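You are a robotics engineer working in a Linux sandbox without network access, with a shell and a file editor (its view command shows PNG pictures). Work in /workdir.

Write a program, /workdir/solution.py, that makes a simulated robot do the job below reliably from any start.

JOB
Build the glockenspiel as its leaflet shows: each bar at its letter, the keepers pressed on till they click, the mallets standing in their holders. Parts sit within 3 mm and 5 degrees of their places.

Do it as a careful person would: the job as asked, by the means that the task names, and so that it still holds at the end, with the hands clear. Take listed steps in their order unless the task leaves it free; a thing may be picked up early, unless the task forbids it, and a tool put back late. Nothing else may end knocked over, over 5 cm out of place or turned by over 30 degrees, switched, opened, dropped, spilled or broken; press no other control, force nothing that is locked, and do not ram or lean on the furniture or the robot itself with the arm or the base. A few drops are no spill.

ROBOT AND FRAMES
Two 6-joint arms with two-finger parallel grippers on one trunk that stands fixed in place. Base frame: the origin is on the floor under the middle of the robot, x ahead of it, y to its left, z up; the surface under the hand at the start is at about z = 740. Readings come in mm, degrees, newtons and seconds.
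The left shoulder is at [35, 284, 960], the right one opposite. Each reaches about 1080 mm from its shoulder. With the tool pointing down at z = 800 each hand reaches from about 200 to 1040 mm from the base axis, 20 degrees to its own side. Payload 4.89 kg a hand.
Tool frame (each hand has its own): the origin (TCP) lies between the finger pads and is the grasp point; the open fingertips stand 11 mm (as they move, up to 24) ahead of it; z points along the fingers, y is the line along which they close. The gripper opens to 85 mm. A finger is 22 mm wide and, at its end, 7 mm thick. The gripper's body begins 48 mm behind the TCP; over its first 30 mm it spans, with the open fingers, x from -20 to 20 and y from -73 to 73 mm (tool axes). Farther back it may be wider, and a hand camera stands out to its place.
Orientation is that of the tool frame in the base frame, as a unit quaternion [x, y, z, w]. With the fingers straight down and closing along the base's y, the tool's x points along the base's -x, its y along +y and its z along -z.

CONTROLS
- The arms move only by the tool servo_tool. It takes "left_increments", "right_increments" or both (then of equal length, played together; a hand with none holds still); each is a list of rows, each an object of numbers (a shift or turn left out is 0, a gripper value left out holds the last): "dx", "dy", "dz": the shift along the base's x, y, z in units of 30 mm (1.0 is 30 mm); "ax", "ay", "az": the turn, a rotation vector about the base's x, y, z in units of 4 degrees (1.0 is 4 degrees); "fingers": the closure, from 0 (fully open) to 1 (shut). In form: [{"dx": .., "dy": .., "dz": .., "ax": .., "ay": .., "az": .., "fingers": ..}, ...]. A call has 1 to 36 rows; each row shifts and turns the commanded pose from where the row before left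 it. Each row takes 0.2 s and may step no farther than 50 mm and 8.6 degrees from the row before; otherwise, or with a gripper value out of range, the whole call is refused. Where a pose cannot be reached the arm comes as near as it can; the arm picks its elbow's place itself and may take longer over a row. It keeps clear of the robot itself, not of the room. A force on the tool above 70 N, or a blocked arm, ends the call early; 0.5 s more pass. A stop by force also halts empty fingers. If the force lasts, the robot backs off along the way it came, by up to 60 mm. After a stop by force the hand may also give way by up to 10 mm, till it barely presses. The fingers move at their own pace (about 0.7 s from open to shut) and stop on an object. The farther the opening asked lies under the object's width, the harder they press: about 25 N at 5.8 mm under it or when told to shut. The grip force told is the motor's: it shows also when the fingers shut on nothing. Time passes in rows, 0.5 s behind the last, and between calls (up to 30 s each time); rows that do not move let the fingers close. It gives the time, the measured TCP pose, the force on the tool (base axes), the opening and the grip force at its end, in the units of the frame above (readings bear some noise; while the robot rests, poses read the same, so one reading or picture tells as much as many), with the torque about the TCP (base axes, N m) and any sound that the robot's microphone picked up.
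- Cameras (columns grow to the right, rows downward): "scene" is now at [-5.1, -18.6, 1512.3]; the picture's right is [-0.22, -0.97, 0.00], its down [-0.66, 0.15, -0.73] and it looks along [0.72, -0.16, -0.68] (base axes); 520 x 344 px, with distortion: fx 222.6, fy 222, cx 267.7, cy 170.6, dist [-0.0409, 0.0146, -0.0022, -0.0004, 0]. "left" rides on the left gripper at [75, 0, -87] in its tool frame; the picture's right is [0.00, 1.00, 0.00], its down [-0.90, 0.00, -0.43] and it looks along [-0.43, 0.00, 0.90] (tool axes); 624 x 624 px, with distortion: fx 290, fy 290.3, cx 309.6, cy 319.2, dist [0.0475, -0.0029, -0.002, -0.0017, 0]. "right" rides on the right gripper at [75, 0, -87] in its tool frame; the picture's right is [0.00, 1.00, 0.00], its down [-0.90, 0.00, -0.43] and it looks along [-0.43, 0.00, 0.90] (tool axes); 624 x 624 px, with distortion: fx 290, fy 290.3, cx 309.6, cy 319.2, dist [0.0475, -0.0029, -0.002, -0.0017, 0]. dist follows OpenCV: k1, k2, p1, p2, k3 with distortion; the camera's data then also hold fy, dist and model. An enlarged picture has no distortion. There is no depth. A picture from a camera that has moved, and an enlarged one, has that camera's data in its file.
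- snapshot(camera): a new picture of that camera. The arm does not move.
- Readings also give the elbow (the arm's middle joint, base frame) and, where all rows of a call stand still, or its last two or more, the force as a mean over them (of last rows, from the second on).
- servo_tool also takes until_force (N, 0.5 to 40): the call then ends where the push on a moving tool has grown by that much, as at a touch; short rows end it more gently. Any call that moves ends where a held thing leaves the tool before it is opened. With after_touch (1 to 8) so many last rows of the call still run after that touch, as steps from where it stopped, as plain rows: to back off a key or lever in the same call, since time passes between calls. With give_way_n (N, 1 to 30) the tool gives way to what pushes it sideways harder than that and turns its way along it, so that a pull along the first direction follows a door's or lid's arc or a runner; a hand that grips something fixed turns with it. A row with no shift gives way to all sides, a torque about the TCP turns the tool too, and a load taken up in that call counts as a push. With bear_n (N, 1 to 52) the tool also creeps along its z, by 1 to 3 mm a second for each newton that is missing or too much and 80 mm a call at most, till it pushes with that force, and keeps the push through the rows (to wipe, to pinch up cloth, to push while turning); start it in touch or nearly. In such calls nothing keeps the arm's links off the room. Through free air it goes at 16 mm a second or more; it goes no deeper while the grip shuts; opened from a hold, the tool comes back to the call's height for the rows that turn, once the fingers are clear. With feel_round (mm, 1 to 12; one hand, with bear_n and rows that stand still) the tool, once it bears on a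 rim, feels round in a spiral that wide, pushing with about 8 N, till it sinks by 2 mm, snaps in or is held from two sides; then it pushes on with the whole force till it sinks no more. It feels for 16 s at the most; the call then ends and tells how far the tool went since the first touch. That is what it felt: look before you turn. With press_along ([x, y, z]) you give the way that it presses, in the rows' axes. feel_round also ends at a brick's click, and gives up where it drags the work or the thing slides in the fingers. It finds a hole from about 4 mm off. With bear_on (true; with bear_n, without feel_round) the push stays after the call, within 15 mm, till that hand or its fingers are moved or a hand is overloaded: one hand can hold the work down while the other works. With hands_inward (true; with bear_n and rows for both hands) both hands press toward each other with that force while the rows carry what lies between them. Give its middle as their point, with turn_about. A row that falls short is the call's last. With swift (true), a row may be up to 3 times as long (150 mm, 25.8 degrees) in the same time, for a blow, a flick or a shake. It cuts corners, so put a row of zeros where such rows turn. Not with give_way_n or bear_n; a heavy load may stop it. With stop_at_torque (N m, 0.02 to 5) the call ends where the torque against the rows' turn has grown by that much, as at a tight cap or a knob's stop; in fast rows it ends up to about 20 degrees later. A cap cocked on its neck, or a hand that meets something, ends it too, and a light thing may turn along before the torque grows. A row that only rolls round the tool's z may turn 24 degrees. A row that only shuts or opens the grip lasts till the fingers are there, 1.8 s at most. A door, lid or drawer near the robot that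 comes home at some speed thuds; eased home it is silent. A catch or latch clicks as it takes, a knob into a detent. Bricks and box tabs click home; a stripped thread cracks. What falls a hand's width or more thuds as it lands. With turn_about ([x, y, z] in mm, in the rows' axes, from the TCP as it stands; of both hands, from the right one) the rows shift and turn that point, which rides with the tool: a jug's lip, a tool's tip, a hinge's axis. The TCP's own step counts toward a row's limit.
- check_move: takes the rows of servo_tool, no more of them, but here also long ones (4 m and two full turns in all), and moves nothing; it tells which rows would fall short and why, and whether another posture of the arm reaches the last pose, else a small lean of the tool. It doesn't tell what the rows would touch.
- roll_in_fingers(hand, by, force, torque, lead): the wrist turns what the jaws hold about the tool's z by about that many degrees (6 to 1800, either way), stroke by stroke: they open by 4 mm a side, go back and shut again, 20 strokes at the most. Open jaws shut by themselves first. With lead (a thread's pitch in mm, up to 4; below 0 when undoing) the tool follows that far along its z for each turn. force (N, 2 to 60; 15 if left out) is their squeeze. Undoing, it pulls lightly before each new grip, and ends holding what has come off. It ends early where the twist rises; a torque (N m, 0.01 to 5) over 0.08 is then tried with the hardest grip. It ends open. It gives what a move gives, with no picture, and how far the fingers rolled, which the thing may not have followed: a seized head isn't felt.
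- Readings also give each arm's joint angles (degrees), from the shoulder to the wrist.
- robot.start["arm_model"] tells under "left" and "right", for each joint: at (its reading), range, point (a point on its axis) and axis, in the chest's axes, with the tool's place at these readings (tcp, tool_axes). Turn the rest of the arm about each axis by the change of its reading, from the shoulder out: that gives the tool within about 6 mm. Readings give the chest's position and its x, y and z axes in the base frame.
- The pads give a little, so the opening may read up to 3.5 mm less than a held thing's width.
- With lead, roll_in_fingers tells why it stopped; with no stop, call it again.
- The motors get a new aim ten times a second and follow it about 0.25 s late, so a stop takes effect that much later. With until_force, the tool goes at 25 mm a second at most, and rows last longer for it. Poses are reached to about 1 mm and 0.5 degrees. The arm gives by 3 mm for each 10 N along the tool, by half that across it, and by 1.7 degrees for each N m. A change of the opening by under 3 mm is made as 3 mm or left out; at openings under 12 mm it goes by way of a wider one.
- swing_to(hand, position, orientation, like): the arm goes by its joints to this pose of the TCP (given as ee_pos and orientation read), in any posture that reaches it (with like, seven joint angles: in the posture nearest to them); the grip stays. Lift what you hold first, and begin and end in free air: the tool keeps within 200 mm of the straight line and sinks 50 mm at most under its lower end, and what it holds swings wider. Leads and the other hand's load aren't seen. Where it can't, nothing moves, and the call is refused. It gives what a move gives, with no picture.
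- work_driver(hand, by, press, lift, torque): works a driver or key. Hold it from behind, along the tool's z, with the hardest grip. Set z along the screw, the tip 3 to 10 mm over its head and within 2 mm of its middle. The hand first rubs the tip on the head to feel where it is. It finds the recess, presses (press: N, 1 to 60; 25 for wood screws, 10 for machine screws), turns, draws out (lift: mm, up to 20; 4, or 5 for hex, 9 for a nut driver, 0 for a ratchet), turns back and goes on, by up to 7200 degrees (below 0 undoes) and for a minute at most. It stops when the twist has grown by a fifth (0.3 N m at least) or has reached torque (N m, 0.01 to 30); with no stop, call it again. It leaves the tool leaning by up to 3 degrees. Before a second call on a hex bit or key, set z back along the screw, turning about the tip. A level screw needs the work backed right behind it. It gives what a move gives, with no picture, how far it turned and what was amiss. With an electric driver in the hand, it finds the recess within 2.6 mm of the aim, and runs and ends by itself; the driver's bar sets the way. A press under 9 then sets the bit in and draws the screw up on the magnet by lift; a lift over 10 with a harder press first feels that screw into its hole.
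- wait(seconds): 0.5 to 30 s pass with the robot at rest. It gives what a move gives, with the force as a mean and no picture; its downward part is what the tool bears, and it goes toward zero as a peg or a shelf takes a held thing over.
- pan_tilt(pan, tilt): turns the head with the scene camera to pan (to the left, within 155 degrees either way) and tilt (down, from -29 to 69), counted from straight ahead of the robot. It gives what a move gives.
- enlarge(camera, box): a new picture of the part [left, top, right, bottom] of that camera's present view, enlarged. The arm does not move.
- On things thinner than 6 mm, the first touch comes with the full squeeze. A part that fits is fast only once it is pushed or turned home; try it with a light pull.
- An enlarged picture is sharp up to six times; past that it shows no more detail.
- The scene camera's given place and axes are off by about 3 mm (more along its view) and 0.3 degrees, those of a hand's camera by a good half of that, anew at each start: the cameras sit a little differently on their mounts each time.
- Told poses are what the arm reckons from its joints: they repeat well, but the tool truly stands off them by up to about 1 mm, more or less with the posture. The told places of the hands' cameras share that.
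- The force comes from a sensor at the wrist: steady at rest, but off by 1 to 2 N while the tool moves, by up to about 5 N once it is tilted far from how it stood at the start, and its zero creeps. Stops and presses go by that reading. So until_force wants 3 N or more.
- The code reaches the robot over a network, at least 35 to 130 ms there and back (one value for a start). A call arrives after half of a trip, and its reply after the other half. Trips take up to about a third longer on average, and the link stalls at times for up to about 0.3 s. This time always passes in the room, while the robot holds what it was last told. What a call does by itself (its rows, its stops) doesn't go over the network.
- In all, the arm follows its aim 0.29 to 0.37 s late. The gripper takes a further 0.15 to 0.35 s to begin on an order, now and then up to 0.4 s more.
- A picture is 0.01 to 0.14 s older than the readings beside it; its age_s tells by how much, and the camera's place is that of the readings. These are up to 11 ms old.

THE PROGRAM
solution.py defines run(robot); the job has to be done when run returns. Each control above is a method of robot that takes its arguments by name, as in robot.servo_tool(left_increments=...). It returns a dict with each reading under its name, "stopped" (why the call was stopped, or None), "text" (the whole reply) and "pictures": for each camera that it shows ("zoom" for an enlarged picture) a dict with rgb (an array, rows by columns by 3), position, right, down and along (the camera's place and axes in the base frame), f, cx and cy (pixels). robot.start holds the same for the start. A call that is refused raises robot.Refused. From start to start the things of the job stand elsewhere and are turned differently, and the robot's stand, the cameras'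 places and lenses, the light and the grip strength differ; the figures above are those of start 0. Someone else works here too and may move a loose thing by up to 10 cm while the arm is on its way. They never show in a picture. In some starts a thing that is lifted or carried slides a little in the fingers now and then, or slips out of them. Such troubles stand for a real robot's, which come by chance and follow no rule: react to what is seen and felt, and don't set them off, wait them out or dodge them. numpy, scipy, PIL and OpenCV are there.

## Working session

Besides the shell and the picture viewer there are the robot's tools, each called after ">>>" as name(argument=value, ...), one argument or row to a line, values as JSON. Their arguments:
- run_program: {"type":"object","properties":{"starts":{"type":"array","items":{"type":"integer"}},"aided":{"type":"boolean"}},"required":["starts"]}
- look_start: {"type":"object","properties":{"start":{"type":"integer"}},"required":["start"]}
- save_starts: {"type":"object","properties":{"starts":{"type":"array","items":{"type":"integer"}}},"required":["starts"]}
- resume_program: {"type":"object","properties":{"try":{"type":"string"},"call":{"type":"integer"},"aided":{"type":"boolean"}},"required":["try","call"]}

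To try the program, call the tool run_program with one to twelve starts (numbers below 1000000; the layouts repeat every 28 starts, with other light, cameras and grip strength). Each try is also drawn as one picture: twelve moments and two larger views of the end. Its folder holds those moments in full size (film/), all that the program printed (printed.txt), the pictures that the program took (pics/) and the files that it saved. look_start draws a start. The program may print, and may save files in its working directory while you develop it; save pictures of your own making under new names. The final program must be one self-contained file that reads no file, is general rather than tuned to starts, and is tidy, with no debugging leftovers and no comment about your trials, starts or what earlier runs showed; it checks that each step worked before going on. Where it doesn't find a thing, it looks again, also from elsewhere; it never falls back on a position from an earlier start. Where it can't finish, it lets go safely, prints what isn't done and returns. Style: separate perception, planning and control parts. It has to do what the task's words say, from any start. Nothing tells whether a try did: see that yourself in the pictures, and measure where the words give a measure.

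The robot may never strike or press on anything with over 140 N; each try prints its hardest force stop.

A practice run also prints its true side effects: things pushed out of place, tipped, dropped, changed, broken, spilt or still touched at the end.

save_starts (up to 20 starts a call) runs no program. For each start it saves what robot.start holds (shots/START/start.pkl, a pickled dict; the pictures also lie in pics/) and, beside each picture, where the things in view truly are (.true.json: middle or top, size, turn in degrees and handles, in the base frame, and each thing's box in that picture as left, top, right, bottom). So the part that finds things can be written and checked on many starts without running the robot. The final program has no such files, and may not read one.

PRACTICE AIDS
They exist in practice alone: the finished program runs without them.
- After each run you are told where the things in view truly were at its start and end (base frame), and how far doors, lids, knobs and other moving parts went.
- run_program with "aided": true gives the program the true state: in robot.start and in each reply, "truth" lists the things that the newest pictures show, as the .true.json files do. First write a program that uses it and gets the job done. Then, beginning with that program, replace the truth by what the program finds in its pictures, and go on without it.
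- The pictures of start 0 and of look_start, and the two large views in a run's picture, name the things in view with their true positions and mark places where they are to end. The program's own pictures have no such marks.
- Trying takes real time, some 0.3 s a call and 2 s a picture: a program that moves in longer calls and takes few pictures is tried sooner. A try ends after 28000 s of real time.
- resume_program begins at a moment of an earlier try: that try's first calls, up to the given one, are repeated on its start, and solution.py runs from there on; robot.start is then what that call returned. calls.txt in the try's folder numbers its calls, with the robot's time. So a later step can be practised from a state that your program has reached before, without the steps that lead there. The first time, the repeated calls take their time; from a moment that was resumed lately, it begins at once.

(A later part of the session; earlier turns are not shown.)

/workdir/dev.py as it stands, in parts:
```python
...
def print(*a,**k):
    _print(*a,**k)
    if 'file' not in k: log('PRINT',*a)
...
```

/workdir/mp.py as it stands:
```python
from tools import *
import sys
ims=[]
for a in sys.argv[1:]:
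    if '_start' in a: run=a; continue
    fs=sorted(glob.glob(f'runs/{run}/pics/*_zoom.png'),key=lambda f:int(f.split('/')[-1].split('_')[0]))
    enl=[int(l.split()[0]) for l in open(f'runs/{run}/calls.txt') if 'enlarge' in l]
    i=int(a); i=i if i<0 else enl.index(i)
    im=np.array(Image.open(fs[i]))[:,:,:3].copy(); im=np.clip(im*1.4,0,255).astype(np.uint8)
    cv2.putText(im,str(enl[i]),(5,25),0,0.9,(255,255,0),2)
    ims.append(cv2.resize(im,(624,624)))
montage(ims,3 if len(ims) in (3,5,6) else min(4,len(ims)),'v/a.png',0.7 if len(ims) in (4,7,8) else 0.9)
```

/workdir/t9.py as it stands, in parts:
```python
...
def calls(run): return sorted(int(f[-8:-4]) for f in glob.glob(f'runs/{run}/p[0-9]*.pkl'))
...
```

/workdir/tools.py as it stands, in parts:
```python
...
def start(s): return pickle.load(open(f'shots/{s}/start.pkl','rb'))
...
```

>>> run_program(
  starts=[148,149,150,151,152,153,154,155,156,157,158,159],
)

```text
start 148: the program ran to its end; ended at 1044 s after 571 calls; force stops 0; side effects: none; picture: runs/085_start148/film.png
truly, at the start (base frame, mm): felt strip middle [813.0, -64.0, 753.0], turned -90.0 degrees; mallet middle [702.0, -43.0, 761.0], turned 0.0 degrees; felt strip middle [776.0, -64.0, 753.0], turned -90.0 degrees; mallet middle [737.0, -75.0, 761.0], turned 180.0 degrees; low c note bar middle [879.0, 223.0, 758.0], turned 0.0 degrees; d note bar middle [936.0, -351.0, 758.0], turned 0.0 degrees; e note bar middle [993.0, 223.0, 758.0], turned 0.0 degrees; f note bar middle [822.0, -351.0, 758.0], turned 0.0 degrees; g note bar middle [822.0, 223.0, 758.0], turned 0.0 degrees; a note bar middle [993.0, -351.0, 758.0], turned 0.0 degrees; b note bar middle [936.0, 223.0, 758.0], turned 0.0 degrees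; high c note bar middle [879.0, -351.0, 758.0], turned 0.0 degrees; rubber keeper middle [780.0, -268.0, 755.0], turned 104.0 degrees; rubber keeper middle [718.0, 194.0, 755.0], turned -90.0 degrees; rubber keeper middle [718.0, -322.0, 755.0], turned -90.0 degrees; rubber keeper middle [764.0, 262.0, 755.0], turned -72.0 degrees
truly, at the end (base frame, mm): felt strip middle [991.0, -46.0, 785.0], turned -93.0 degrees; mallet middle [964.0, -226.0, 869.0], turned 17.0 degrees; felt strip middle [892.0, -46.0, 785.0], turned -87.0 degrees; mallet middle [911.0, -225.0, 869.0], turned 166.0 degrees; low c note bar middle [941.0, 89.0, 792.0], turned 90.0 degrees; d note bar middle [942.0, 50.0, 792.0], turned -90.0 degrees; e note bar middle [941.0, 12.0, 792.0], turned 90.0 degrees; f note bar middle [941.0, -25.0, 792.0], turned -90.0 degrees; g note bar middle [941.0, -64.0, 792.0], turned 90.0 degrees; a note bar middle [941.0, -102.0, 792.0], turned 90.0 degrees; b note bar middle [940.0, -140.0, 792.0], turned -90.0 degrees; high c note bar middle [941.0, -178.0, 792.0], turned -90.0 degrees; rubber keeper middle [983.0, 50.0, 802.0], turned -24.0 degrees; rubber keeper middle [977.0, -64.0, 802.0], turned 120.0 degrees; rubber keeper middle [981.0, 12.0, 802.0], turned -89.0 degrees; rubber keeper middle [986.0, 88.0, 802.0], turned -85.0 degrees
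keeper of A: the keeper is no longer where it was
The glockenspiel is built.

start 149: the program ran to its end; ended at 963 s after 548 calls; force stops 0; side effects: none; picture: runs/085_start149/film.png
truly, at the start (base frame, mm): felt strip middle [763.0, -264.0, 753.0], turned -90.0 degrees; mallet middle [652.0, -243.0, 761.0], turned 0.0 degrees; felt strip middle [726.0, -264.0, 753.0], turned -90.0 degrees; mallet middle [687.0, -275.0, 761.0], turned -180.0 degrees; low c note bar middle [829.0, 23.0, 758.0], turned 0.0 degrees; d note bar middle [886.0, -551.0, 758.0], turned 0.0 degrees; e note bar middle [943.0, 23.0, 758.0], turned 0.0 degrees; f note bar middle [772.0, -551.0, 758.0], turned 0.0 degrees; g note bar middle [772.0, 23.0, 758.0], turned 0.0 degrees; a note bar middle [943.0, -551.0, 758.0], turned 0.0 degrees; b note bar middle [886.0, 23.0, 758.0], turned 0.0 degrees; high c note bar middle [829.0, -551.0, 758.0], turned 0.0 degrees; rubber keeper middle [689.0, -113.0, 755.0], turned 179.0 degrees; rubber keeper middle [668.0, -6.0, 755.0], turned -90.0 degrees; rubber keeper middle [668.0, -522.0, 755.0], turned -90.0 degrees; rubber keeper middle [715.0, 48.0, 755.0], turned 39.0 degrees
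truly, at the end (base frame, mm): felt strip middle [939.0, -243.0, 785.0], turned -93.0 degrees; mallet middle [913.0, -423.0, 869.0], turned 16.0 degrees; felt strip middle [841.0, -244.0, 785.0], turned -87.0 degrees; mallet middle [861.0, -424.0, 869.0], turned 166.0 degrees; low c note bar middle [890.0, -109.0, 792.0], turned -90.0 degrees; d note bar middle [890.0, -148.0, 792.0], turned -90.0 degrees; e note bar middle [890.0, -185.0, 792.0], turned -90.0 degrees; f note bar middle [891.0, -223.0, 792.0], turned -90.0 degrees; g note bar middle [891.0, -261.0, 792.0], turned -90.0 degrees; a note bar middle [890.0, -299.0, 792.0], turned -90.0 degrees; b note bar middle [891.0, -337.0, 792.0], turned -90.0 degrees; high c note bar middle [891.0, -376.0, 792.0], turned -90.0 degrees; rubber keeper middle [932.0, -148.0, 802.0], turned 179.0 degrees; rubber keeper middle [929.0, -186.0, 802.0], turned -90.0 degrees; rubber keeper middle [934.0, -110.0, 802.0], turned 37.0 degrees; rubber keeper middle [928.0, -224.0, 802.0], turned -28.0 degrees
keeper of F: the fingers missed the keeper
The glockenspiel is built.

start 150: the program ran to its end; ended at 976 s after 539 calls; force stops 0; side effects: none; picture: runs/085_start150/film.png
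truly, at the start (base frame, mm): felt strip middle [763.0, -114.0, 753.0], turned -90.0 degrees; mallet middle [652.0, -93.0, 761.0], turned 0.0 degrees; felt strip middle [726.0, -114.0, 753.0], turned -90.0 degrees; mallet middle [687.0, -125.0, 761.0], turned 180.0 degrees; low c note bar middle [829.0, 173.0, 758.0], turned 0.0 degrees; d note bar middle [886.0, -401.0, 758.0], turned 0.0 degrees; e note bar middle [943.0, 173.0, 758.0], turned 0.0 degrees; f note bar middle [772.0, -401.0, 758.0], turned 0.0 degrees; g note bar middle [772.0, 173.0, 758.0], turned 0.0 degrees; a note bar middle [943.0, -401.0, 758.0], turned 0.0 degrees; b note bar middle [886.0, 173.0, 758.0], turned 0.0 degrees; high c note bar middle [829.0, -401.0, 758.0], turned 0.0 degrees; rubber keeper middle [683.0, 49.0, 755.0], turned 167.0 degrees; rubber keeper middle [740.0, -288.0, 755.0], turned 37.0 degrees; rubber keeper middle [659.0, 78.0, 755.0], turned -22.0 degrees; rubber keeper middle [663.0, -333.0, 755.0], turned -82.0 degrees
truly, at the end (base frame, mm): felt strip middle [939.0, -93.0, 785.0], turned -92.0 degrees; mallet middle [913.0, -273.0, 869.0], turned 15.0 degrees; felt strip middle [841.0, -94.0, 785.0], turned -87.0 degrees; mallet middle [862.0, -274.0, 869.0], turned 165.0 degrees; low c note bar middle [889.0, 41.0, 792.0], turned 90.0 degrees; d note bar middle [889.0, 2.0, 792.0], turned 90.0 degrees; e note bar middle [889.0, -35.0, 792.0], turned -90.0 degrees; f note bar middle [889.0, -73.0, 792.0], turned 90.0 degrees; g note bar middle [891.0, -111.0, 792.0], turned -90.0 degrees; a note bar middle [891.0, -149.0, 792.0], turned -90.0 degrees; b note bar middle [891.0, -187.0, 792.0], turned -90.0 degrees; high c note bar middle [891.0, -225.0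, 792.0], turned 91.0 degrees; rubber keeper middle [931.0, 2.0, 802.0], turned 167.0 degrees; rubber keeper middle [929.0, -36.0, 802.0], turned -22.0 degrees; rubber keeper middle [933.0, 40.0, 802.0], turned -11.0 degrees; rubber keeper middle [928.0, -74.0, 802.0], turned -154.0 degrees
The glockenspiel is built.

start 151: the program ran to its end; ended at 1777 s after 1184 calls; force stops 0; side effects: none; picture: runs/085_start151/film.png
truly, at the start (base frame, mm): felt strip middle [813.0, -214.0, 753.0], turned -90.0 degrees; mallet middle [702.0, -193.0, 761.0], turned 0.0 degrees; felt strip middle [776.0, -214.0, 753.0], turned -90.0 degrees; mallet middle [737.0, -225.0, 761.0], turned 180.0 degrees; low c note bar middle [879.0, 73.0, 758.0], turned 0.0 degrees; d note bar middle [936.0, -501.0, 758.0], turned 0.0 degrees; e note bar middle [993.0, 73.0, 758.0], turned 0.0 degrees; f note bar middle [822.0, -501.0, 758.0], turned 0.0 degrees; g note bar middle [822.0, 73.0, 758.0], turned 0.0 degrees; a note bar middle [993.0, -501.0, 758.0], turned 0.0 degrees; b note bar middle [936.0, 73.0, 758.0], turned 0.0 degrees; high c note bar middle [879.0, -501.0, 758.0], turned 0.0 degrees; rubber keeper middle [737.0, -1.0, 755.0], turned 32.0 degrees; rubber keeper middle [780.0, -391.0, 755.0], turned 127.0 degrees; rubber keeper middle [718.0, 44.0, 755.0], turned -90.0 degrees; rubber keeper middle [718.0, -472.0, 755.0], turned -90.0 degrees
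truly, at the end (base frame, mm): felt strip middle [979.0, -297.0, 788.0], turned -93.0 degrees; mallet middle [702.0, -193.0, 761.0], turned 0.0 degrees; felt strip middle [805.0, -216.0, 753.0], turned -90.0 degrees; mallet middle [737.0, -225.0, 761.0], turned 180.0 degrees; low c note bar middle [879.0, 73.0, 758.0], turned 0.0 degrees; d note bar middle [936.0, -501.0, 758.0], turned 0.0 degrees; e note bar middle [993.0, 73.0, 758.0], turned 0.0 degrees; f note bar middle [822.0, -501.0, 758.0], turned 0.0 degrees; g note bar middle [822.0, 73.0, 758.0], turned 0.0 degrees; a note bar middle [993.0, -501.0, 758.0], turned 0.0 degrees; b note bar middle [936.0, 73.0, 758.0], turned 0.0 degrees; high c note bar middle [879.0, -501.0, 758.0], turned 0.0 degrees; rubber keeper middle [737.0, -1.0, 755.0], turned 32.0 degrees; rubber keeper middle [758.0, 87.0, 755.0], turned -90.0 degrees; rubber keeper middle [719.0, 109.0, 755.0], turned -148.0 degrees; rubber keeper middle [711.0, -592.0, 746.0], turned -2.0 degrees
far felt strip: it does not sit right
far felt strip: the felt strip is no longer where it was
far felt strip: it does not go in
far felt strip: it does not go in
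far felt strip: it does not go in
far felt strip: it does not go in
far felt strip: it does not go in
far felt strip: it does not go in
far felt strip: it does not go in
far felt strip: it does not go in
Not finished: the far felt strip could not be put in.
Not put in: far felt strip.
Not put in: near felt strip.
Not put in: low C bar.
Not put in: D bar.
Not put in: E bar.
Not put in: F bar.
Not put in: G bar.
Not put in: A bar.
Not put in: B bar.
Not put in: high C bar.
Not put in: keeper of low C.
Not put in: keeper of D.
Not put in: keeper of E.
Not put in: keeper of F.
Not put in: keeper of G.
Not put in: keeper of A.
Not put in: keeper of B.
Not put in: keeper of high C.
Not put in: far mallet.
Not put in: near mallet.

start 152: the program ran to its end; ended at 1025 s after 564 calls; force stops 0; side effects: none; picture: runs/085_start152/film.png
truly, at the start (base frame, mm): felt strip middle [813.0, -264.0, 753.0], turned -90.0 degrees; mallet middle [702.0, -243.0, 761.0], turned 0.0 degrees; felt strip middle [776.0, -264.0, 753.0], turned -90.0 degrees; mallet middle [737.0, -275.0, 761.0], turned 180.0 degrees; low c note bar middle [879.0, 23.0, 758.0], turned 0.0 degrees; d note bar middle [936.0, -551.0, 758.0], turned 0.0 degrees; e note bar middle [993.0, 23.0, 758.0], turned 0.0 degrees; f note bar middle [822.0, -551.0, 758.0], turned 0.0 degrees; g note bar middle [822.0, 23.0, 758.0], turned 0.0 degrees; a note bar middle [993.0, -551.0, 758.0], turned 0.0 degrees; b note bar middle [936.0, 23.0, 758.0], turned 0.0 degrees; high c note bar middle [879.0, -551.0, 758.0], turned 0.0 degrees; rubber keeper middle [771.0, -34.0, 755.0], turned 52.0 degrees; rubber keeper middle [776.0, -435.0, 755.0], turned -156.0 degrees; rubber keeper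 middle [712.0, 26.0, 755.0], turned 80.0 degrees; rubber keeper middle [734.0, -506.0, 755.0], turned 175.0 degrees
truly, at the end (base frame, mm): felt strip middle [890.0, -245.0, 785.0], turned -88.0 degrees; mallet middle [960.0, -426.0, 869.0], turned 19.0 degrees; felt strip middle [988.0, -246.0, 785.0], turned -93.0 degrees; mallet middle [908.0, -425.0, 869.0], turned 162.0 degrees; low c note bar middle [941.0, -111.0, 792.0], turned -90.0 degrees; d note bar middle [940.0, -149.0, 792.0], turned -90.0 degrees; e note bar middle [940.0, -187.0, 792.0], turned -90.0 degrees; f note bar middle [939.0, -225.0, 792.0], turned -90.0 degrees; g note bar middle [939.0, -264.0, 792.0], turned -90.0 degrees; a note bar middle [938.0, -302.0, 792.0], turned -91.0 degrees; b note bar middle [938.0, -339.0, 792.0], turned -90.0 degrees; high c note bar middle [939.0, -378.0, 792.0], turned -90.0 degrees; rubber keeper middle [979.0, -188.0, 802.0], turned 78.0 degrees; rubber keeper middle [984.0, -112.0, 802.0], turned 9.0 degrees; rubber keeper middle [977.0, -226.0, 802.0], turned 137.0 degrees
The glockenspiel is built.

start 153: the program ran to its end; ended at 1096 s after 598 calls; force stops 0; side effects: none; picture: runs/085_start153/film.png
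truly, at the start (base frame, mm): felt strip middle [813.0, -64.0, 753.0], turned -90.0 degrees; mallet middle [702.0, -43.0, 761.0], turned 0.0 degrees; felt strip middle [776.0, -64.0, 753.0], turned -90.0 degrees; mallet middle [737.0, -75.0, 761.0], turned 180.0 degrees; low c note bar middle [879.0, 223.0, 758.0], turned 0.0 degrees; d note bar middle [936.0, -351.0, 758.0], turned 0.0 degrees; e note bar middle [993.0, 223.0, 758.0], turned 0.0 degrees; f note bar middle [822.0, -351.0, 758.0], turned 0.0 degrees; g note bar middle [822.0, 223.0, 758.0], turned 0.0 degrees; a note bar middle [993.0, -351.0, 758.0], turned 0.0 degrees; b note bar middle [936.0, 223.0, 758.0], turned 0.0 degrees; high c note bar middle [879.0, -351.0, 758.0], turned 0.0 degrees; rubber keeper middle [775.0, 146.0, 755.0], turned 75.0 degrees; rubber keeper middle [713.0, 215.0, 755.0], turned -127.0 degrees; rubber keeper middle [705.0, -343.0, 755.0], turned -28.0 degrees; rubber keeper middle [758.0, 237.0, 755.0], turned -90.0 degrees
truly, at the end (base frame, mm): felt strip middle [996.0, -44.0, 785.0], turned -91.0 degrees; mallet middle [702.0, -43.0, 761.0], turned 0.0 degrees; felt strip middle [898.0, -47.0, 785.0], turned -85.0 degrees; mallet middle [737.0, -75.0, 761.0], turned 180.0 degrees; low c note bar middle [942.0, 88.0, 792.0], turned -88.0 degrees; d note bar middle [943.0, 50.0, 792.0], turned -87.0 degrees; e note bar middle [945.0, 12.0, 792.0], turned 92.0 degrees; f note bar middle [945.0, -26.0, 792.0], turned -88.0 degrees; g note bar middle [947.0, -64.0, 792.0], turned -88.0 degrees; a note bar middle [948.0, -101.0, 792.0], turned 92.0 degrees; b note bar middle [949.0, -139.0, 792.0], turned 91.0 degrees; high c note bar middle [950.0, -177.0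, 792.0], turned -88.0 degrees; rubber keeper middle [985.0, 51.0, 802.0], turned 74.0 degrees; rubber keeper middle [984.0, 13.0, 802.0], turned -122.0 degrees; rubber keeper middle [987.0, 90.0, 802.0], turned -103.0 degrees; rubber keeper middle [984.0, -25.0, 802.0], turned -147.0 degrees
keeper of high C: a move was stopped: stopped in row 5 (right hand): the held thing left the tool; the commanded pose is now the measured one
keeper of high C: the fingers missed the keeper
keeper of high C: the fingers missed the keeper
Not finished: the keeper of high C could not be put in.
Not put in: keeper of high C.
Not put in: far mallet.
Not put in: near mallet.

start 154: the program ran to its end; ended at 1042 s after 560 calls; force stops 0; side effects: none; picture: runs/085_start154/film.png
truly, at the start (base frame, mm): felt strip middle [813.0, -114.0, 753.0], turned -90.0 degrees; mallet middle [702.0, -93.0, 761.0], turned 0.0 degrees; felt strip middle [776.0, -114.0, 753.0], turned -90.0 degrees; mallet middle [737.0, -125.0, 761.0], turned 180.0 degrees; low c note bar middle [879.0, 173.0, 758.0], turned 0.0 degrees; d note bar middle [936.0, -401.0, 758.0], turned 0.0 degrees; e note bar middle [993.0, 173.0, 758.0], turned 0.0 degrees; f note bar middle [822.0, -401.0, 758.0], turned 0.0 degrees; g note bar middle [822.0, 173.0, 758.0], turned 0.0 degrees; a note bar middle [993.0, -401.0, 758.0], turned 0.0 degrees; b note bar middle [936.0, 173.0, 758.0], turned 0.0 degrees; high c note bar middle [879.0, -401.0, 758.0], turned 0.0 degrees; rubber keeper middle [742.0, 14.0, 755.0], turned 49.0 degrees; rubber keeper middle [745.0, -258.0, 755.0], turned -129.0 degrees; rubber keeper middle [712.0, 112.0, 755.0], turned -79.0 degrees; rubber keeper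 middle [724.0, -346.0, 755.0], turned 153.0 degrees
truly, at the end (base frame, mm): felt strip middle [990.0, -96.0, 785.0], turned -93.0 degrees; mallet middle [963.0, -276.0, 869.0], turned 19.0 degrees; felt strip middle [891.0, -96.0, 785.0], turned -87.0 degrees; mallet middle [911.0, -276.0, 869.0], turned 162.0 degrees; low c note bar middle [941.0, 39.0, 792.0], turned -90.0 degrees; d note bar middle [940.0, 1.0, 792.0], turned 90.0 degrees; e note bar middle [940.0, -37.0, 792.0], turned -90.0 degrees; f note bar middle [940.0, -75.0, 792.0], turned -90.0 degrees; g note bar middle [940.0, -115.0, 792.0], turned -90.0 degrees; a note bar middle [940.0, -151.0, 792.0], turned -90.0 degrees; b note bar middle [940.0, -189.0, 792.0], turned -90.0 degrees; high c note bar middle [941.0, -228.0, 792.0], turned -90.0 degrees; rubber keeper middle [980.0, -38.0, 802.0], turned 63.0 degrees; rubber keeper middle [983.0, 0.0, 802.0], turned -93.0 degrees; rubber keeper middle [985.0, 38.0, 802.0], turned 6.0 degrees; rubber keeper middle [979.0, -76.0, 802.0], turned -137.0 degrees
The glockenspiel is built.

start 155: the program ran to its end; ended at 1071 s after 605 calls; force stops 0; side effects: none; picture: runs/085_start155/film.png
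truly, at the start (base frame, mm): felt strip middle [813.0, -214.0, 753.0], turned -90.0 degrees; mallet middle [702.0, -193.0, 761.0], turned 0.0 degrees; felt strip middle [776.0, -214.0, 753.0], turned -90.0 degrees; mallet middle [737.0, -225.0, 761.0], turned -180.0 degrees; low c note bar middle [879.0, 73.0, 758.0], turned 0.0 degrees; d note bar middle [936.0, -501.0, 758.0], turned 0.0 degrees; e note bar middle [993.0, 73.0, 758.0], turned 0.0 degrees; f note bar middle [822.0, -501.0, 758.0], turned 0.0 degrees; g note bar middle [822.0, 73.0, 758.0], turned 0.0 degrees; a note bar middle [993.0, -501.0, 758.0], turned 0.0 degrees; b note bar middle [936.0, 73.0, 758.0], turned 0.0 degrees; high c note bar middle [879.0, -501.0, 758.0], turned 0.0 degrees; rubber keeper middle [776.0, 19.0, 755.0], turned -76.0 degrees; rubber keeper middle [735.0, -411.0, 755.0], turned 87.0 degrees; rubber keeper middle [718.0, 44.0, 755.0], turned -90.0 degrees; rubber keeper middle [718.0, -472.0, 755.0], turned -90.0 degrees
truly, at the end (base frame, mm): felt strip middle [990.0, -196.0, 785.0], turned -93.0 degrees; mallet middle [962.0, -377.0, 869.0], turned 16.0 degrees; felt strip middle [892.0, -196.0, 785.0], turned -87.0 degrees; mallet middle [911.0, -376.0, 869.0], turned 163.0 degrees; low c note bar middle [941.0, -61.0, 792.0], turned -90.0 degrees; d note bar middle [941.0, -99.0, 792.0], turned -90.0 degrees; e note bar middle [941.0, -137.0, 792.0], turned -90.0 degrees; f note bar middle [940.0, -175.0, 792.0], turned 90.0 degrees; g note bar middle [942.0, -214.0, 792.0], turned -90.0 degrees; a note bar middle [941.0, -252.0, 792.0], turned 90.0 degrees; b note bar middle [941.0, -289.0, 792.0], turned 90.0 degrees; high c note bar middle [941.0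, -328.0, 792.0], turned 90.0 degrees; rubber keeper middle [983.0, -100.0, 802.0], turned -73.0 degrees; rubber keeper middle [980.0, -138.0, 802.0], turned -75.0 degrees; rubber keeper middle [985.0, -62.0, 802.0], turned -93.0 degrees; rubber keeper middle [979.0, -176.0, 802.0], turned -88.0 degrees
D bar: a move was stopped: stopped in row 6 (right hand): the held thing left the tool; the commanded pose is now the measured one
The glockenspiel is built.

start 156: the program ran to its end; ended at 1119 s after 599 calls; force stops 0; side effects: none; picture: runs/085_start156/film.png
truly, at the start (base frame, mm): felt strip middle [813.0, -114.0, 753.0], turned -90.0 degrees; mallet middle [702.0, -93.0, 761.0], turned 0.0 degrees; felt strip middle [776.0, -114.0, 753.0], turned -90.0 degrees; mallet middle [737.0, -125.0, 761.0], turned 180.0 degrees; low c note bar middle [879.0, 173.0, 758.0], turned 0.0 degrees; d note bar middle [936.0, -401.0, 758.0], turned 0.0 degrees; e note bar middle [993.0, 173.0, 758.0], turned 0.0 degrees; f note bar middle [822.0, -401.0, 758.0], turned 0.0 degrees; g note bar middle [822.0, 173.0, 758.0], turned 0.0 degrees; a note bar middle [993.0, -401.0, 758.0], turned 0.0 degrees; b note bar middle [936.0, 173.0, 758.0], turned 0.0 degrees; high c note bar middle [879.0, -401.0, 758.0], turned 0.0 degrees; rubber keeper middle [750.0, 48.0, 755.0], turned -124.0 degrees; rubber keeper middle [756.0, -296.0, 755.0], turned -48.0 degrees; rubber keeper middle [769.0, 78.0, 755.0], turned -89.0 degrees; rubber keeper middle [707.0, -354.0, 755.0], turned -176.0 degrees
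truly, at the end (base frame, mm): felt strip middle [990.0, -97.0, 785.0], turned -93.0 degrees; mallet middle [963.0, -276.0, 869.0], turned 18.0 degrees; felt strip middle [891.0, -96.0, 785.0], turned -87.0 degrees; mallet middle [911.0, -276.0, 869.0], turned 161.0 degrees; low c note bar middle [940.0, 38.0, 792.0], turned 90.0 degrees; d note bar middle [941.0, 0.0, 792.0], turned 90.0 degrees; e note bar middle [941.0, -38.0, 792.0], turned 90.0 degrees; f note bar middle [940.0, -76.0, 792.0], turned 90.0 degrees; g note bar middle [940.0, -114.0, 792.0], turned -90.0 degrees; a note bar middle [940.0, -152.0, 792.0], turned 90.0 degrees; b note bar middle [940.0, -190.0, 792.0], turned -90.0 degrees; high c note bar middle [940.0, -228.0, 792.0], turned 90.0 degrees; rubber keeper middle [980.0, -39.0, 802.0], turned -108.0 degrees; rubber keeper middle [982.0, -1.0, 802.0], turned -73.0 degrees; rubber keeper middle [985.0, 37.0, 802.0], turned -61.0 degrees; rubber keeper middle [979.0, -77.0, 802.0], turned -178.0 degrees
The glockenspiel is built.

start 157: the program ran to its end; ended at 1060 s after 579 calls; force stops 0; side effects: none; picture: runs/085_start157/film.png
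truly, at the start (base frame, mm): felt strip middle [813.0, -114.0, 753.0], turned -90.0 degrees; mallet middle [702.0, -93.0, 761.0], turned 0.0 degrees; felt strip middle [776.0, -114.0, 753.0], turned -90.0 degrees; mallet middle [737.0, -125.0, 761.0], turned 180.0 degrees; low c note bar middle [879.0, 173.0, 758.0], turned 0.0 degrees; d note bar middle [936.0, -401.0, 758.0], turned 0.0 degrees; e note bar middle [993.0, 173.0, 758.0], turned 0.0 degrees; f note bar middle [822.0, -401.0, 758.0], turned 0.0 degrees; g note bar middle [822.0, 173.0, 758.0], turned 0.0 degrees; a note bar middle [993.0, -401.0, 758.0], turned 0.0 degrees; b note bar middle [936.0, 173.0, 758.0], turned 0.0 degrees; high c note bar middle [879.0, -401.0, 758.0], turned 0.0 degrees; rubber keeper middle [745.0, 20.0, 755.0], turned 92.0 degrees; rubber keeper middle [739.0, -282.0, 755.0], turned 67.0 degrees; rubber keeper middle [730.0, 99.0, 755.0], turned 29.0 degrees; rubber keeper middle [698.0, -369.0, 755.0], turned 47.0 degrees
truly, at the end (base frame, mm): felt strip middle [990.0, -96.0, 785.0], turned -93.0 degrees; mallet middle [963.0, -277.0, 869.0], turned 15.0 degrees; felt strip middle [891.0, -96.0, 785.0], turned -87.0 degrees; mallet middle [911.0, -276.0, 869.0], turned 165.0 degrees; low c note bar middle [941.0, 38.0, 792.0], turned 90.0 degrees; d note bar middle [940.0, 0.0, 792.0], turned 90.0 degrees; e note bar middle [941.0, -38.0, 792.0], turned -90.0 degrees; f note bar middle [940.0, -76.0, 792.0], turned 90.0 degrees; g note bar middle [940.0, -115.0, 792.0], turned -90.0 degrees; a note bar middle [940.0, -152.0, 792.0], turned 90.0 degrees; b note bar middle [940.0, -190.0, 792.0], turned -90.0 degrees; high c note bar middle [940.0, -229.0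, 792.0], turned 90.0 degrees; rubber keeper middle [980.0, -38.0, 802.0], turned 107.0 degrees; rubber keeper middle [982.0, 0.0, 802.0], turned 42.0 degrees; rubber keeper middle [985.0, 38.0, 802.0], turned -106.0 degrees; rubber keeper middle [979.0, -76.0, 802.0], turned -136.0 degrees
The glockenspiel is built.

start 158: the program ran to its end; ended at 1066 s after 565 calls; force stops 0; side effects: none; picture: runs/085_start158/film.png
truly, at the start (base frame, mm): felt strip middle [810.0, -237.0, 753.0], turned 92.0 degrees; mallet middle [702.0, -193.0, 761.0], turned 0.0 degrees; felt strip middle [776.0, -214.0, 753.0], turned -90.0 degrees; mallet middle [737.0, -225.0, 761.0], turned -180.0 degrees; low c note bar middle [879.0, 73.0, 758.0], turned 0.0 degrees; d note bar middle [936.0, -501.0, 758.0], turned 0.0 degrees; e note bar middle [993.0, 73.0, 758.0], turned 0.0 degrees; f note bar middle [822.0, -501.0, 758.0], turned 0.0 degrees; g note bar middle [822.0, 73.0, 758.0], turned 0.0 degrees; a note bar middle [993.0, -501.0, 758.0], turned 0.0 degrees; b note bar middle [936.0, 73.0, 758.0], turned 0.0 degrees; high c note bar middle [879.0, -501.0, 758.0], turned 0.0 degrees; rubber keeper middle [758.0, 1.0, 755.0], turned -90.0 degrees; rubber keeper middle [709.0, 70.0, 755.0], turned 122.0 degrees; rubber keeper middle [718.0, -472.0, 755.0], turned -90.0 degrees; rubber keeper middle [758.0, 87.0, 755.0], turned -90.0 degrees
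truly, at the end (base frame, mm): felt strip middle [990.0, -196.0, 785.0], turned 87.0 degrees; mallet middle [963.0, -375.0, 869.0], turned 19.0 degrees; felt strip middle [892.0, -196.0, 785.0], turned -87.0 degrees; mallet middle [911.0, -376.0, 869.0], turned 163.0 degrees; low c note bar middle [941.0, -61.0, 792.0], turned -90.0 degrees; d note bar middle [941.0, -99.0, 792.0], turned 90.0 degrees; e note bar middle [941.0, -137.0, 792.0], turned -90.0 degrees; f note bar middle [941.0, -176.0, 792.0], turned 90.0 degrees; g note bar middle [942.0, -215.0, 792.0], turned -90.0 degrees; a note bar middle [942.0, -251.0, 792.0], turned 90.0 degrees; b note bar middle [941.0, -289.0, 792.0], turned -90.0 degrees; high c note bar middle [941.0, -327.0, 792.0], turned 90.0 degrees; rubber keeper middle [983.0, -100.0, 802.0], turned -90.0 degrees; rubber keeper middle [981.0, -138.0, 802.0], turned 135.0 degrees; rubber keeper middle [985.0, -62.0, 802.0], turned -89.0 degrees; rubber keeper middle [979.0, -176.0, 802.0], turned -152.0 degrees
The glockenspiel is built.

start 159: the program ran to its end; ended at 1002 s after 552 calls; force stops 0; side effects: none; picture: runs/085_start159/film.png
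truly, at the start (base frame, mm): felt strip middle [762.0, -134.0, 753.0], turned 95.0 degrees; mallet middle [652.0, -93.0, 761.0], turned 0.0 degrees; felt strip middle [726.0, -114.0, 753.0], turned -90.0 degrees; mallet middle [687.0, -125.0, 761.0], turned 180.0 degrees; low c note bar middle [829.0, 173.0, 758.0], turned 0.0 degrees; d note bar middle [886.0, -401.0, 758.0], turned 0.0 degrees; e note bar middle [943.0, 173.0, 758.0], turned 0.0 degrees; f note bar middle [772.0, -401.0, 758.0], turned 0.0 degrees; g note bar middle [772.0, 173.0, 758.0], turned 0.0 degrees; a note bar middle [943.0, -401.0, 758.0], turned 0.0 degrees; b note bar middle [886.0, 173.0, 758.0], turned 0.0 degrees; high c note bar middle [829.0, -401.0, 758.0], turned 0.0 degrees; rubber keeper middle [685.0, 91.0, 755.0], turned -60.0 degrees; rubber keeper middle [708.0, -329.0, 755.0], turned -90.0 degrees; rubber keeper middle [668.0, 167.0, 755.0], turned 34.0 degrees; rubber keeper middle [668.0, -372.0, 755.0], turned -90.0 degrees
truly, at the end (base frame, mm): felt strip middle [939.0, -94.0, 785.0], turned 87.0 degrees; mallet middle [913.0, -274.0, 869.0], turned 15.0 degrees; felt strip middle [841.0, -94.0, 785.0], turned -87.0 degrees; mallet middle [860.0, -274.0, 869.0], turned 165.0 degrees; low c note bar middle [890.0, 40.0, 792.0], turned -90.0 degrees; d note bar middle [889.0, 1.0, 792.0], turned -90.0 degrees; e note bar middle [889.0, -35.0, 792.0], turned -90.0 degrees; f note bar middle [890.0, -73.0, 792.0], turned -90.0 degrees; g note bar middle [891.0, -111.0, 792.0], turned -90.0 degrees; a note bar middle [890.0, -149.0, 792.0], turned -90.0 degrees; b note bar middle [891.0, -187.0, 792.0], turned -90.0 degrees; high c note bar middle [890.0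, -226.0, 792.0], turned -90.0 degrees; rubber keeper middle [931.0, 2.0, 802.0], turned -63.0 degrees; rubber keeper middle [929.0, -36.0, 802.0], turned 30.0 degrees; rubber keeper middle [933.0, 40.0, 802.0], turned -94.0 degrees; rubber keeper middle [928.0, -74.0, 802.0], turned -157.0 degrees
The glockenspiel is built.
```

```bash
cd /workdir && awk '/enlarge/ && $1<125 {printf "%s(%s) ",$1,$2}' runs/085_start151/calls.txt; echo; sed -n '26,62p' runs/085_start151/calls.txt | awk '{printf "%s:%s:%s ",$1,$2,substr($4,1,1)}'
```

```text
4(7.8) 7(18.2) 9(23.2) 11(29.3) 13(32.1) 15(37.2) 18(48.2) 20(52.2) 22(57.6) 24(60.5) 26(64.8) 28(68.6) 30(70.0) 32(75.2) 38(85.0) 39(85.2) 53(112.1) 54(112.2) 56(113.5) 57(113.6) 59(114.9) 61(116.6) 69(131.3) 76(154.0) 78(159.8) 80(165.6) 82(167.3) 84(172.5) 90(182.3) 92(183.6) 93(183.7) 
26:64.8:e 27:68.5:s 28:68.6:e 29:69.9:s 30:70.0:e 31:75.1:s 32:75.2:e 33:76.4:s 34:80.1:s 35:81.5:s 36:83.0:s 37:85.0:s 38:85.0:e 39:85.2:e 40:87.5:s 41:88.7:s 42:89.8:s 43:92.7:s 44:95.0:s 45:96.5:s 46:99.4:s 47:100.9:s 48:102.5:s 49:104.0:s 50:105.4:s 51:106.5:s 52:112.0:s 53:112.1:e 54:112.2:e 55:113.4:s 56:113.5:e 57:113.6:e 58:114.8:s 59:114.9:e 60:116.5:s 61:116.6:e 62:119.2:s 
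```

```bash
cd /workdir && python3 mp.py 085_start151 32 39 53 54 57 59 61 69
```

```text
(no output)
```

View /workdir/v/a.png

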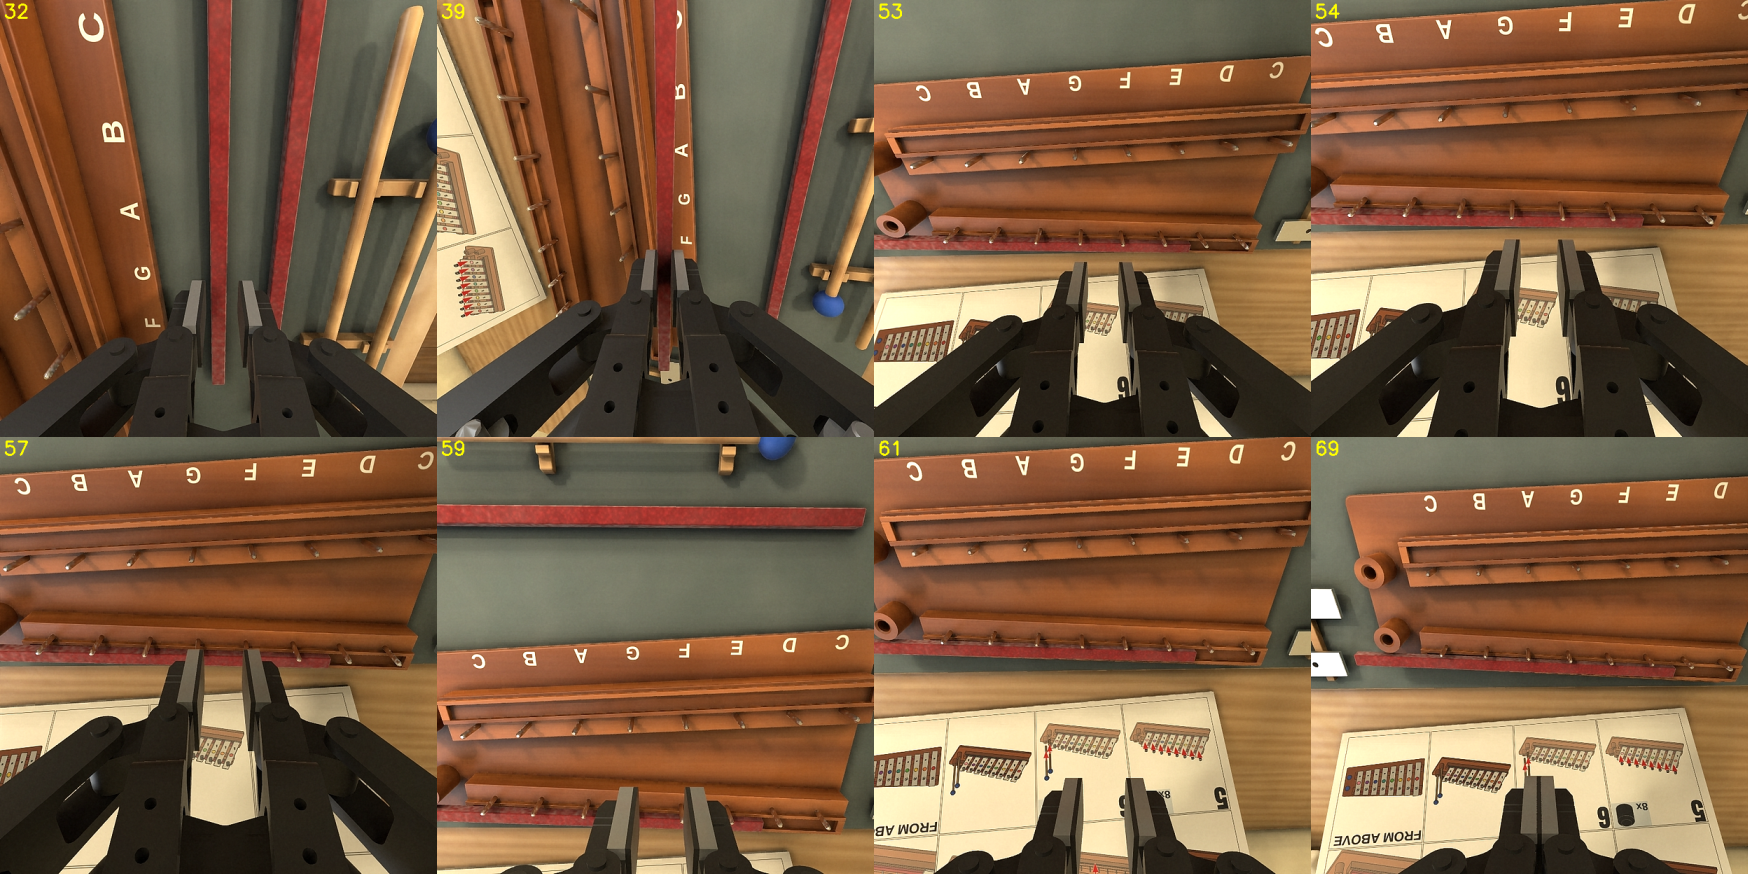

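```bash
cd /workdir && python3 mp.py 085_start151 28 30 32 && sed -n '/^def fit_part/,/^def find_bars/p' src/d_find.py | cut -c1-170 | head -130
```

```text
def fit_part(picture, kind, guess, spread, reach=4.0):
    """Moves the part's outline onto the picture's edges; `spread` says how far off the guess may be."""
    change, spread = np.zeros(6), np.asarray(spread, float)
    for reach in np.geomspace(reach, 0.6, 6):
        where = nudged(guess, change)
        points, directions = outline(picture, kind, where)
        edges, normals, scale, strength = nearest_edges(picture, place(where, points),
                                                        directions @ where[:3, :3].T, reach)

        def misses(trial):
            return np.sum((picture.pixels(place(nudged(guess, trial), points)) - edges) * normals, 1) / scale

        slopes = np.stack([misses(change + 0.01 * axis) - misses(change) for axis in np.eye(6)], 1) / 0.01
        tolerance = max(0.25 * reach, 0.4 / np.median(scale))
        for _ in range(4):
            miss = misses(change)
            weight = strength / (tolerance ** 2 + miss ** 2) / 2
            change = change - np.linalg.solve(slopes.T * weight @ slopes + np.diag(spread ** -2),
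                                              slopes.T @ (weight * miss) + change / spread ** 2)
    on_edge = strength * np.exp(-0.5 * (misses(change) / tolerance) ** 2)
    return Part(kind, nudged(guess, change), on_edge.mean(), picture)


def share_in_view(part):
    return part.picture.shows(place(part.pose, outline(part.picture, part.kind, part.pose)[0])).mean()


def best_of(parts):
    return max(parts, key=lambda part: part.support)


def best_fit(picture, kind, guesses, spread, reach=4.0):
    return best_of(fit_part(picture, kind, guess, spread, reach) for guess in guesses)


def strip_headings(picture, middle, radii, half_width, span):
    """The directions, up to `span`, in which a strip of this width may run from the point; the likeliest first."""
    headings = np.arange(0, span, 1.0)
    grid = lattice(radii, np.array([-1, 1]).repeat(2) * half_width + [-2.5, 2, -2, 2.5]).reshape(-1, 3)
    colours = picture.colours(np.stack([place(pose(middle, heading), grid) for heading in headings]))
    logs = np.log(colours + 10).reshape(len(headings), -1, 4, 3)
    edges = np.minimum(length(logs[:, :, 0] - logs[:, :, 1], axis=2), length(logs[:, :, 2] - logs[:, :, 3], axis=2))
    scores = ndimage.gaussian_filter1d(np.minimum(edges, 0.8).mean(1), 1, mode="wrap")
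    peaks = (scores == ndimage.maximum_filter1d(scores, 25, mode="wrap")) & (scores >= 0.5 * scores.max())
    return headings[peaks][np.argsort(-scores[peaks])]


def fit_long_part(picture, kind, mark, plate, levels, from_mark=np.eye(4)):
    """The part that runs along x through `mark`: lying at one of these levels, or else leaning on something."""
    def guess(z, lean):
        point, along = picture.at_height(mark[:3, 3], plate + z), mark[:3, 0]
        up = np.cross(along, np.cross(picture.eye - point, along))
        axis = along * np.cos(np.radians(lean)) + up / length(up) * np.sin(np.radians(lean))
        return pose(point, bearing(axis), -np.degrees(np.arcsin(axis[2]))) @ from_mark

    spread = {FELT: (8, 3, 8, 3, 3, 2), MALLET: (6, 3, 3, 2, 3, 0.01)}.get(kind, (3, 3, 8, 2, 4, 3))
    lying = best_fit(picture, kind, [guess(z, 0) for z in levels], spread, 6.0 if kind is FELT else 4.0)
    borne = np.abs(lying.middle[2] - plate - levels).min() < 12
    if borne and lying.support > 0.6 or not picture.shows(lying.corners).all():
        return lying
    guesses = [guess(z, lean) for z in range(0, 60, 14) for lean in np.arange(-3, 4) * 1800 / kind.size]
    leaning = best_fit(picture, kind, guesses, np.multiply(spread, 2.5), 6.0)
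    leaning = fit_part(picture, kind, leaning.pose, np.multiply(spread, 2.5))
    return leaning if leaning.support > lying.support + 0.1 * borne else lying


def find_felts(picture, plan, frame):
    """A felt shows as a long red strip."""
    for middle, long, short, heading, _ in plan.blobs(is_felt(plan.rgb), 1200, 9000):
        if long > 230 and short < 25:
            yield fit_long_part(picture, FELT, pose(middle, heading), frame[2, 3], (MAT_Z + 5, 5, CHANNEL_Z + 5))


def find_bars(picture, plan, frame):
```

View /workdir/v/a.png

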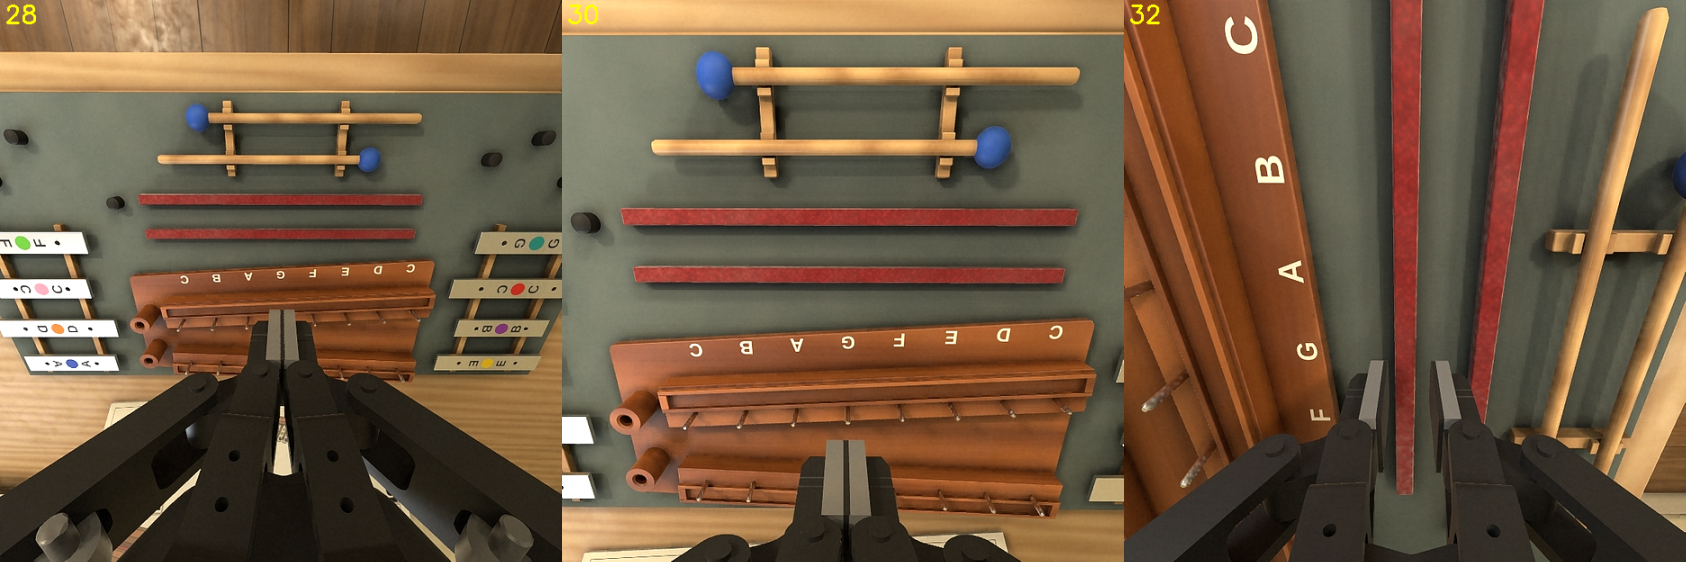

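```bash
cd /workdir && cat > t42.py <<'EOF'
import sys
for run in sys.argv[1:]:
    L=[l.split() for l in open(f'runs/{run}/calls.txt') if l[0].isdigit()]
    s=''.join('e' if 'enlarge' in l else 's' for l in L)
    n=int(L[0][0]); import re
    print(run,[(m.start()+n,len(m[1])) for m in re.finditer('e(s+)',s) if 330<m.start()<470])
EOF
python3 t42.py 085_start149 082_start139
```

```text
085_start149 [(333, 6), (340, 1), (342, 7), (350, 1), (355, 1), (357, 1), (359, 6), (367, 8), (379, 1), (381, 1), (383, 8), (393, 6), (403, 1), (408, 1), (413, 1), (415, 1), (417, 8), (427, 6), (434, 1), (436, 8), (446, 6), (453, 1), (455, 7), (464, 8)]
082_start139 [(332, 1), (334, 5), (341, 7), (349, 1), (351, 7), (360, 7), (371, 1), (373, 1), (375, 6), (382, 1), (387, 1), (389, 1), (391, 8), (401, 7), (409, 1), (411, 8), (421, 6), (428, 1), (430, 8), (440, 6), (447, 1), (449, 4), (454, 5), (460, 1), (462, 6), (470, 7)]
```

```bash
cd /workdir && for r in 085_start149 082_start139; do awk '/enlarge/ && $1>365 && $1<420 {printf "%s ",$1}' runs/$r/calls.txt; echo; done
```

```text
366 367 376 377 378 379 381 383 392 393 400 401 402 403 405 406 407 408 410 411 412 413 415 417 
368 369 370 371 373 375 382 384 385 386 387 389 391 400 401 409 411 
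```

```bash
cd /workdir && for r in 085_start149 082_start139; do awk '/enlarge/ && $1>318 && $1<368 {printf "%s ",$1}' runs/$r/calls.txt; echo; done;  python3 mp.py 085_start149 357 359 366 367 082_start139 373 375 382 384
```

```text
322 324 332 333 340 342 350 352 353 354 355 357 359 366 367 
324 325 332 334 340 341 349 351 359 360 
```

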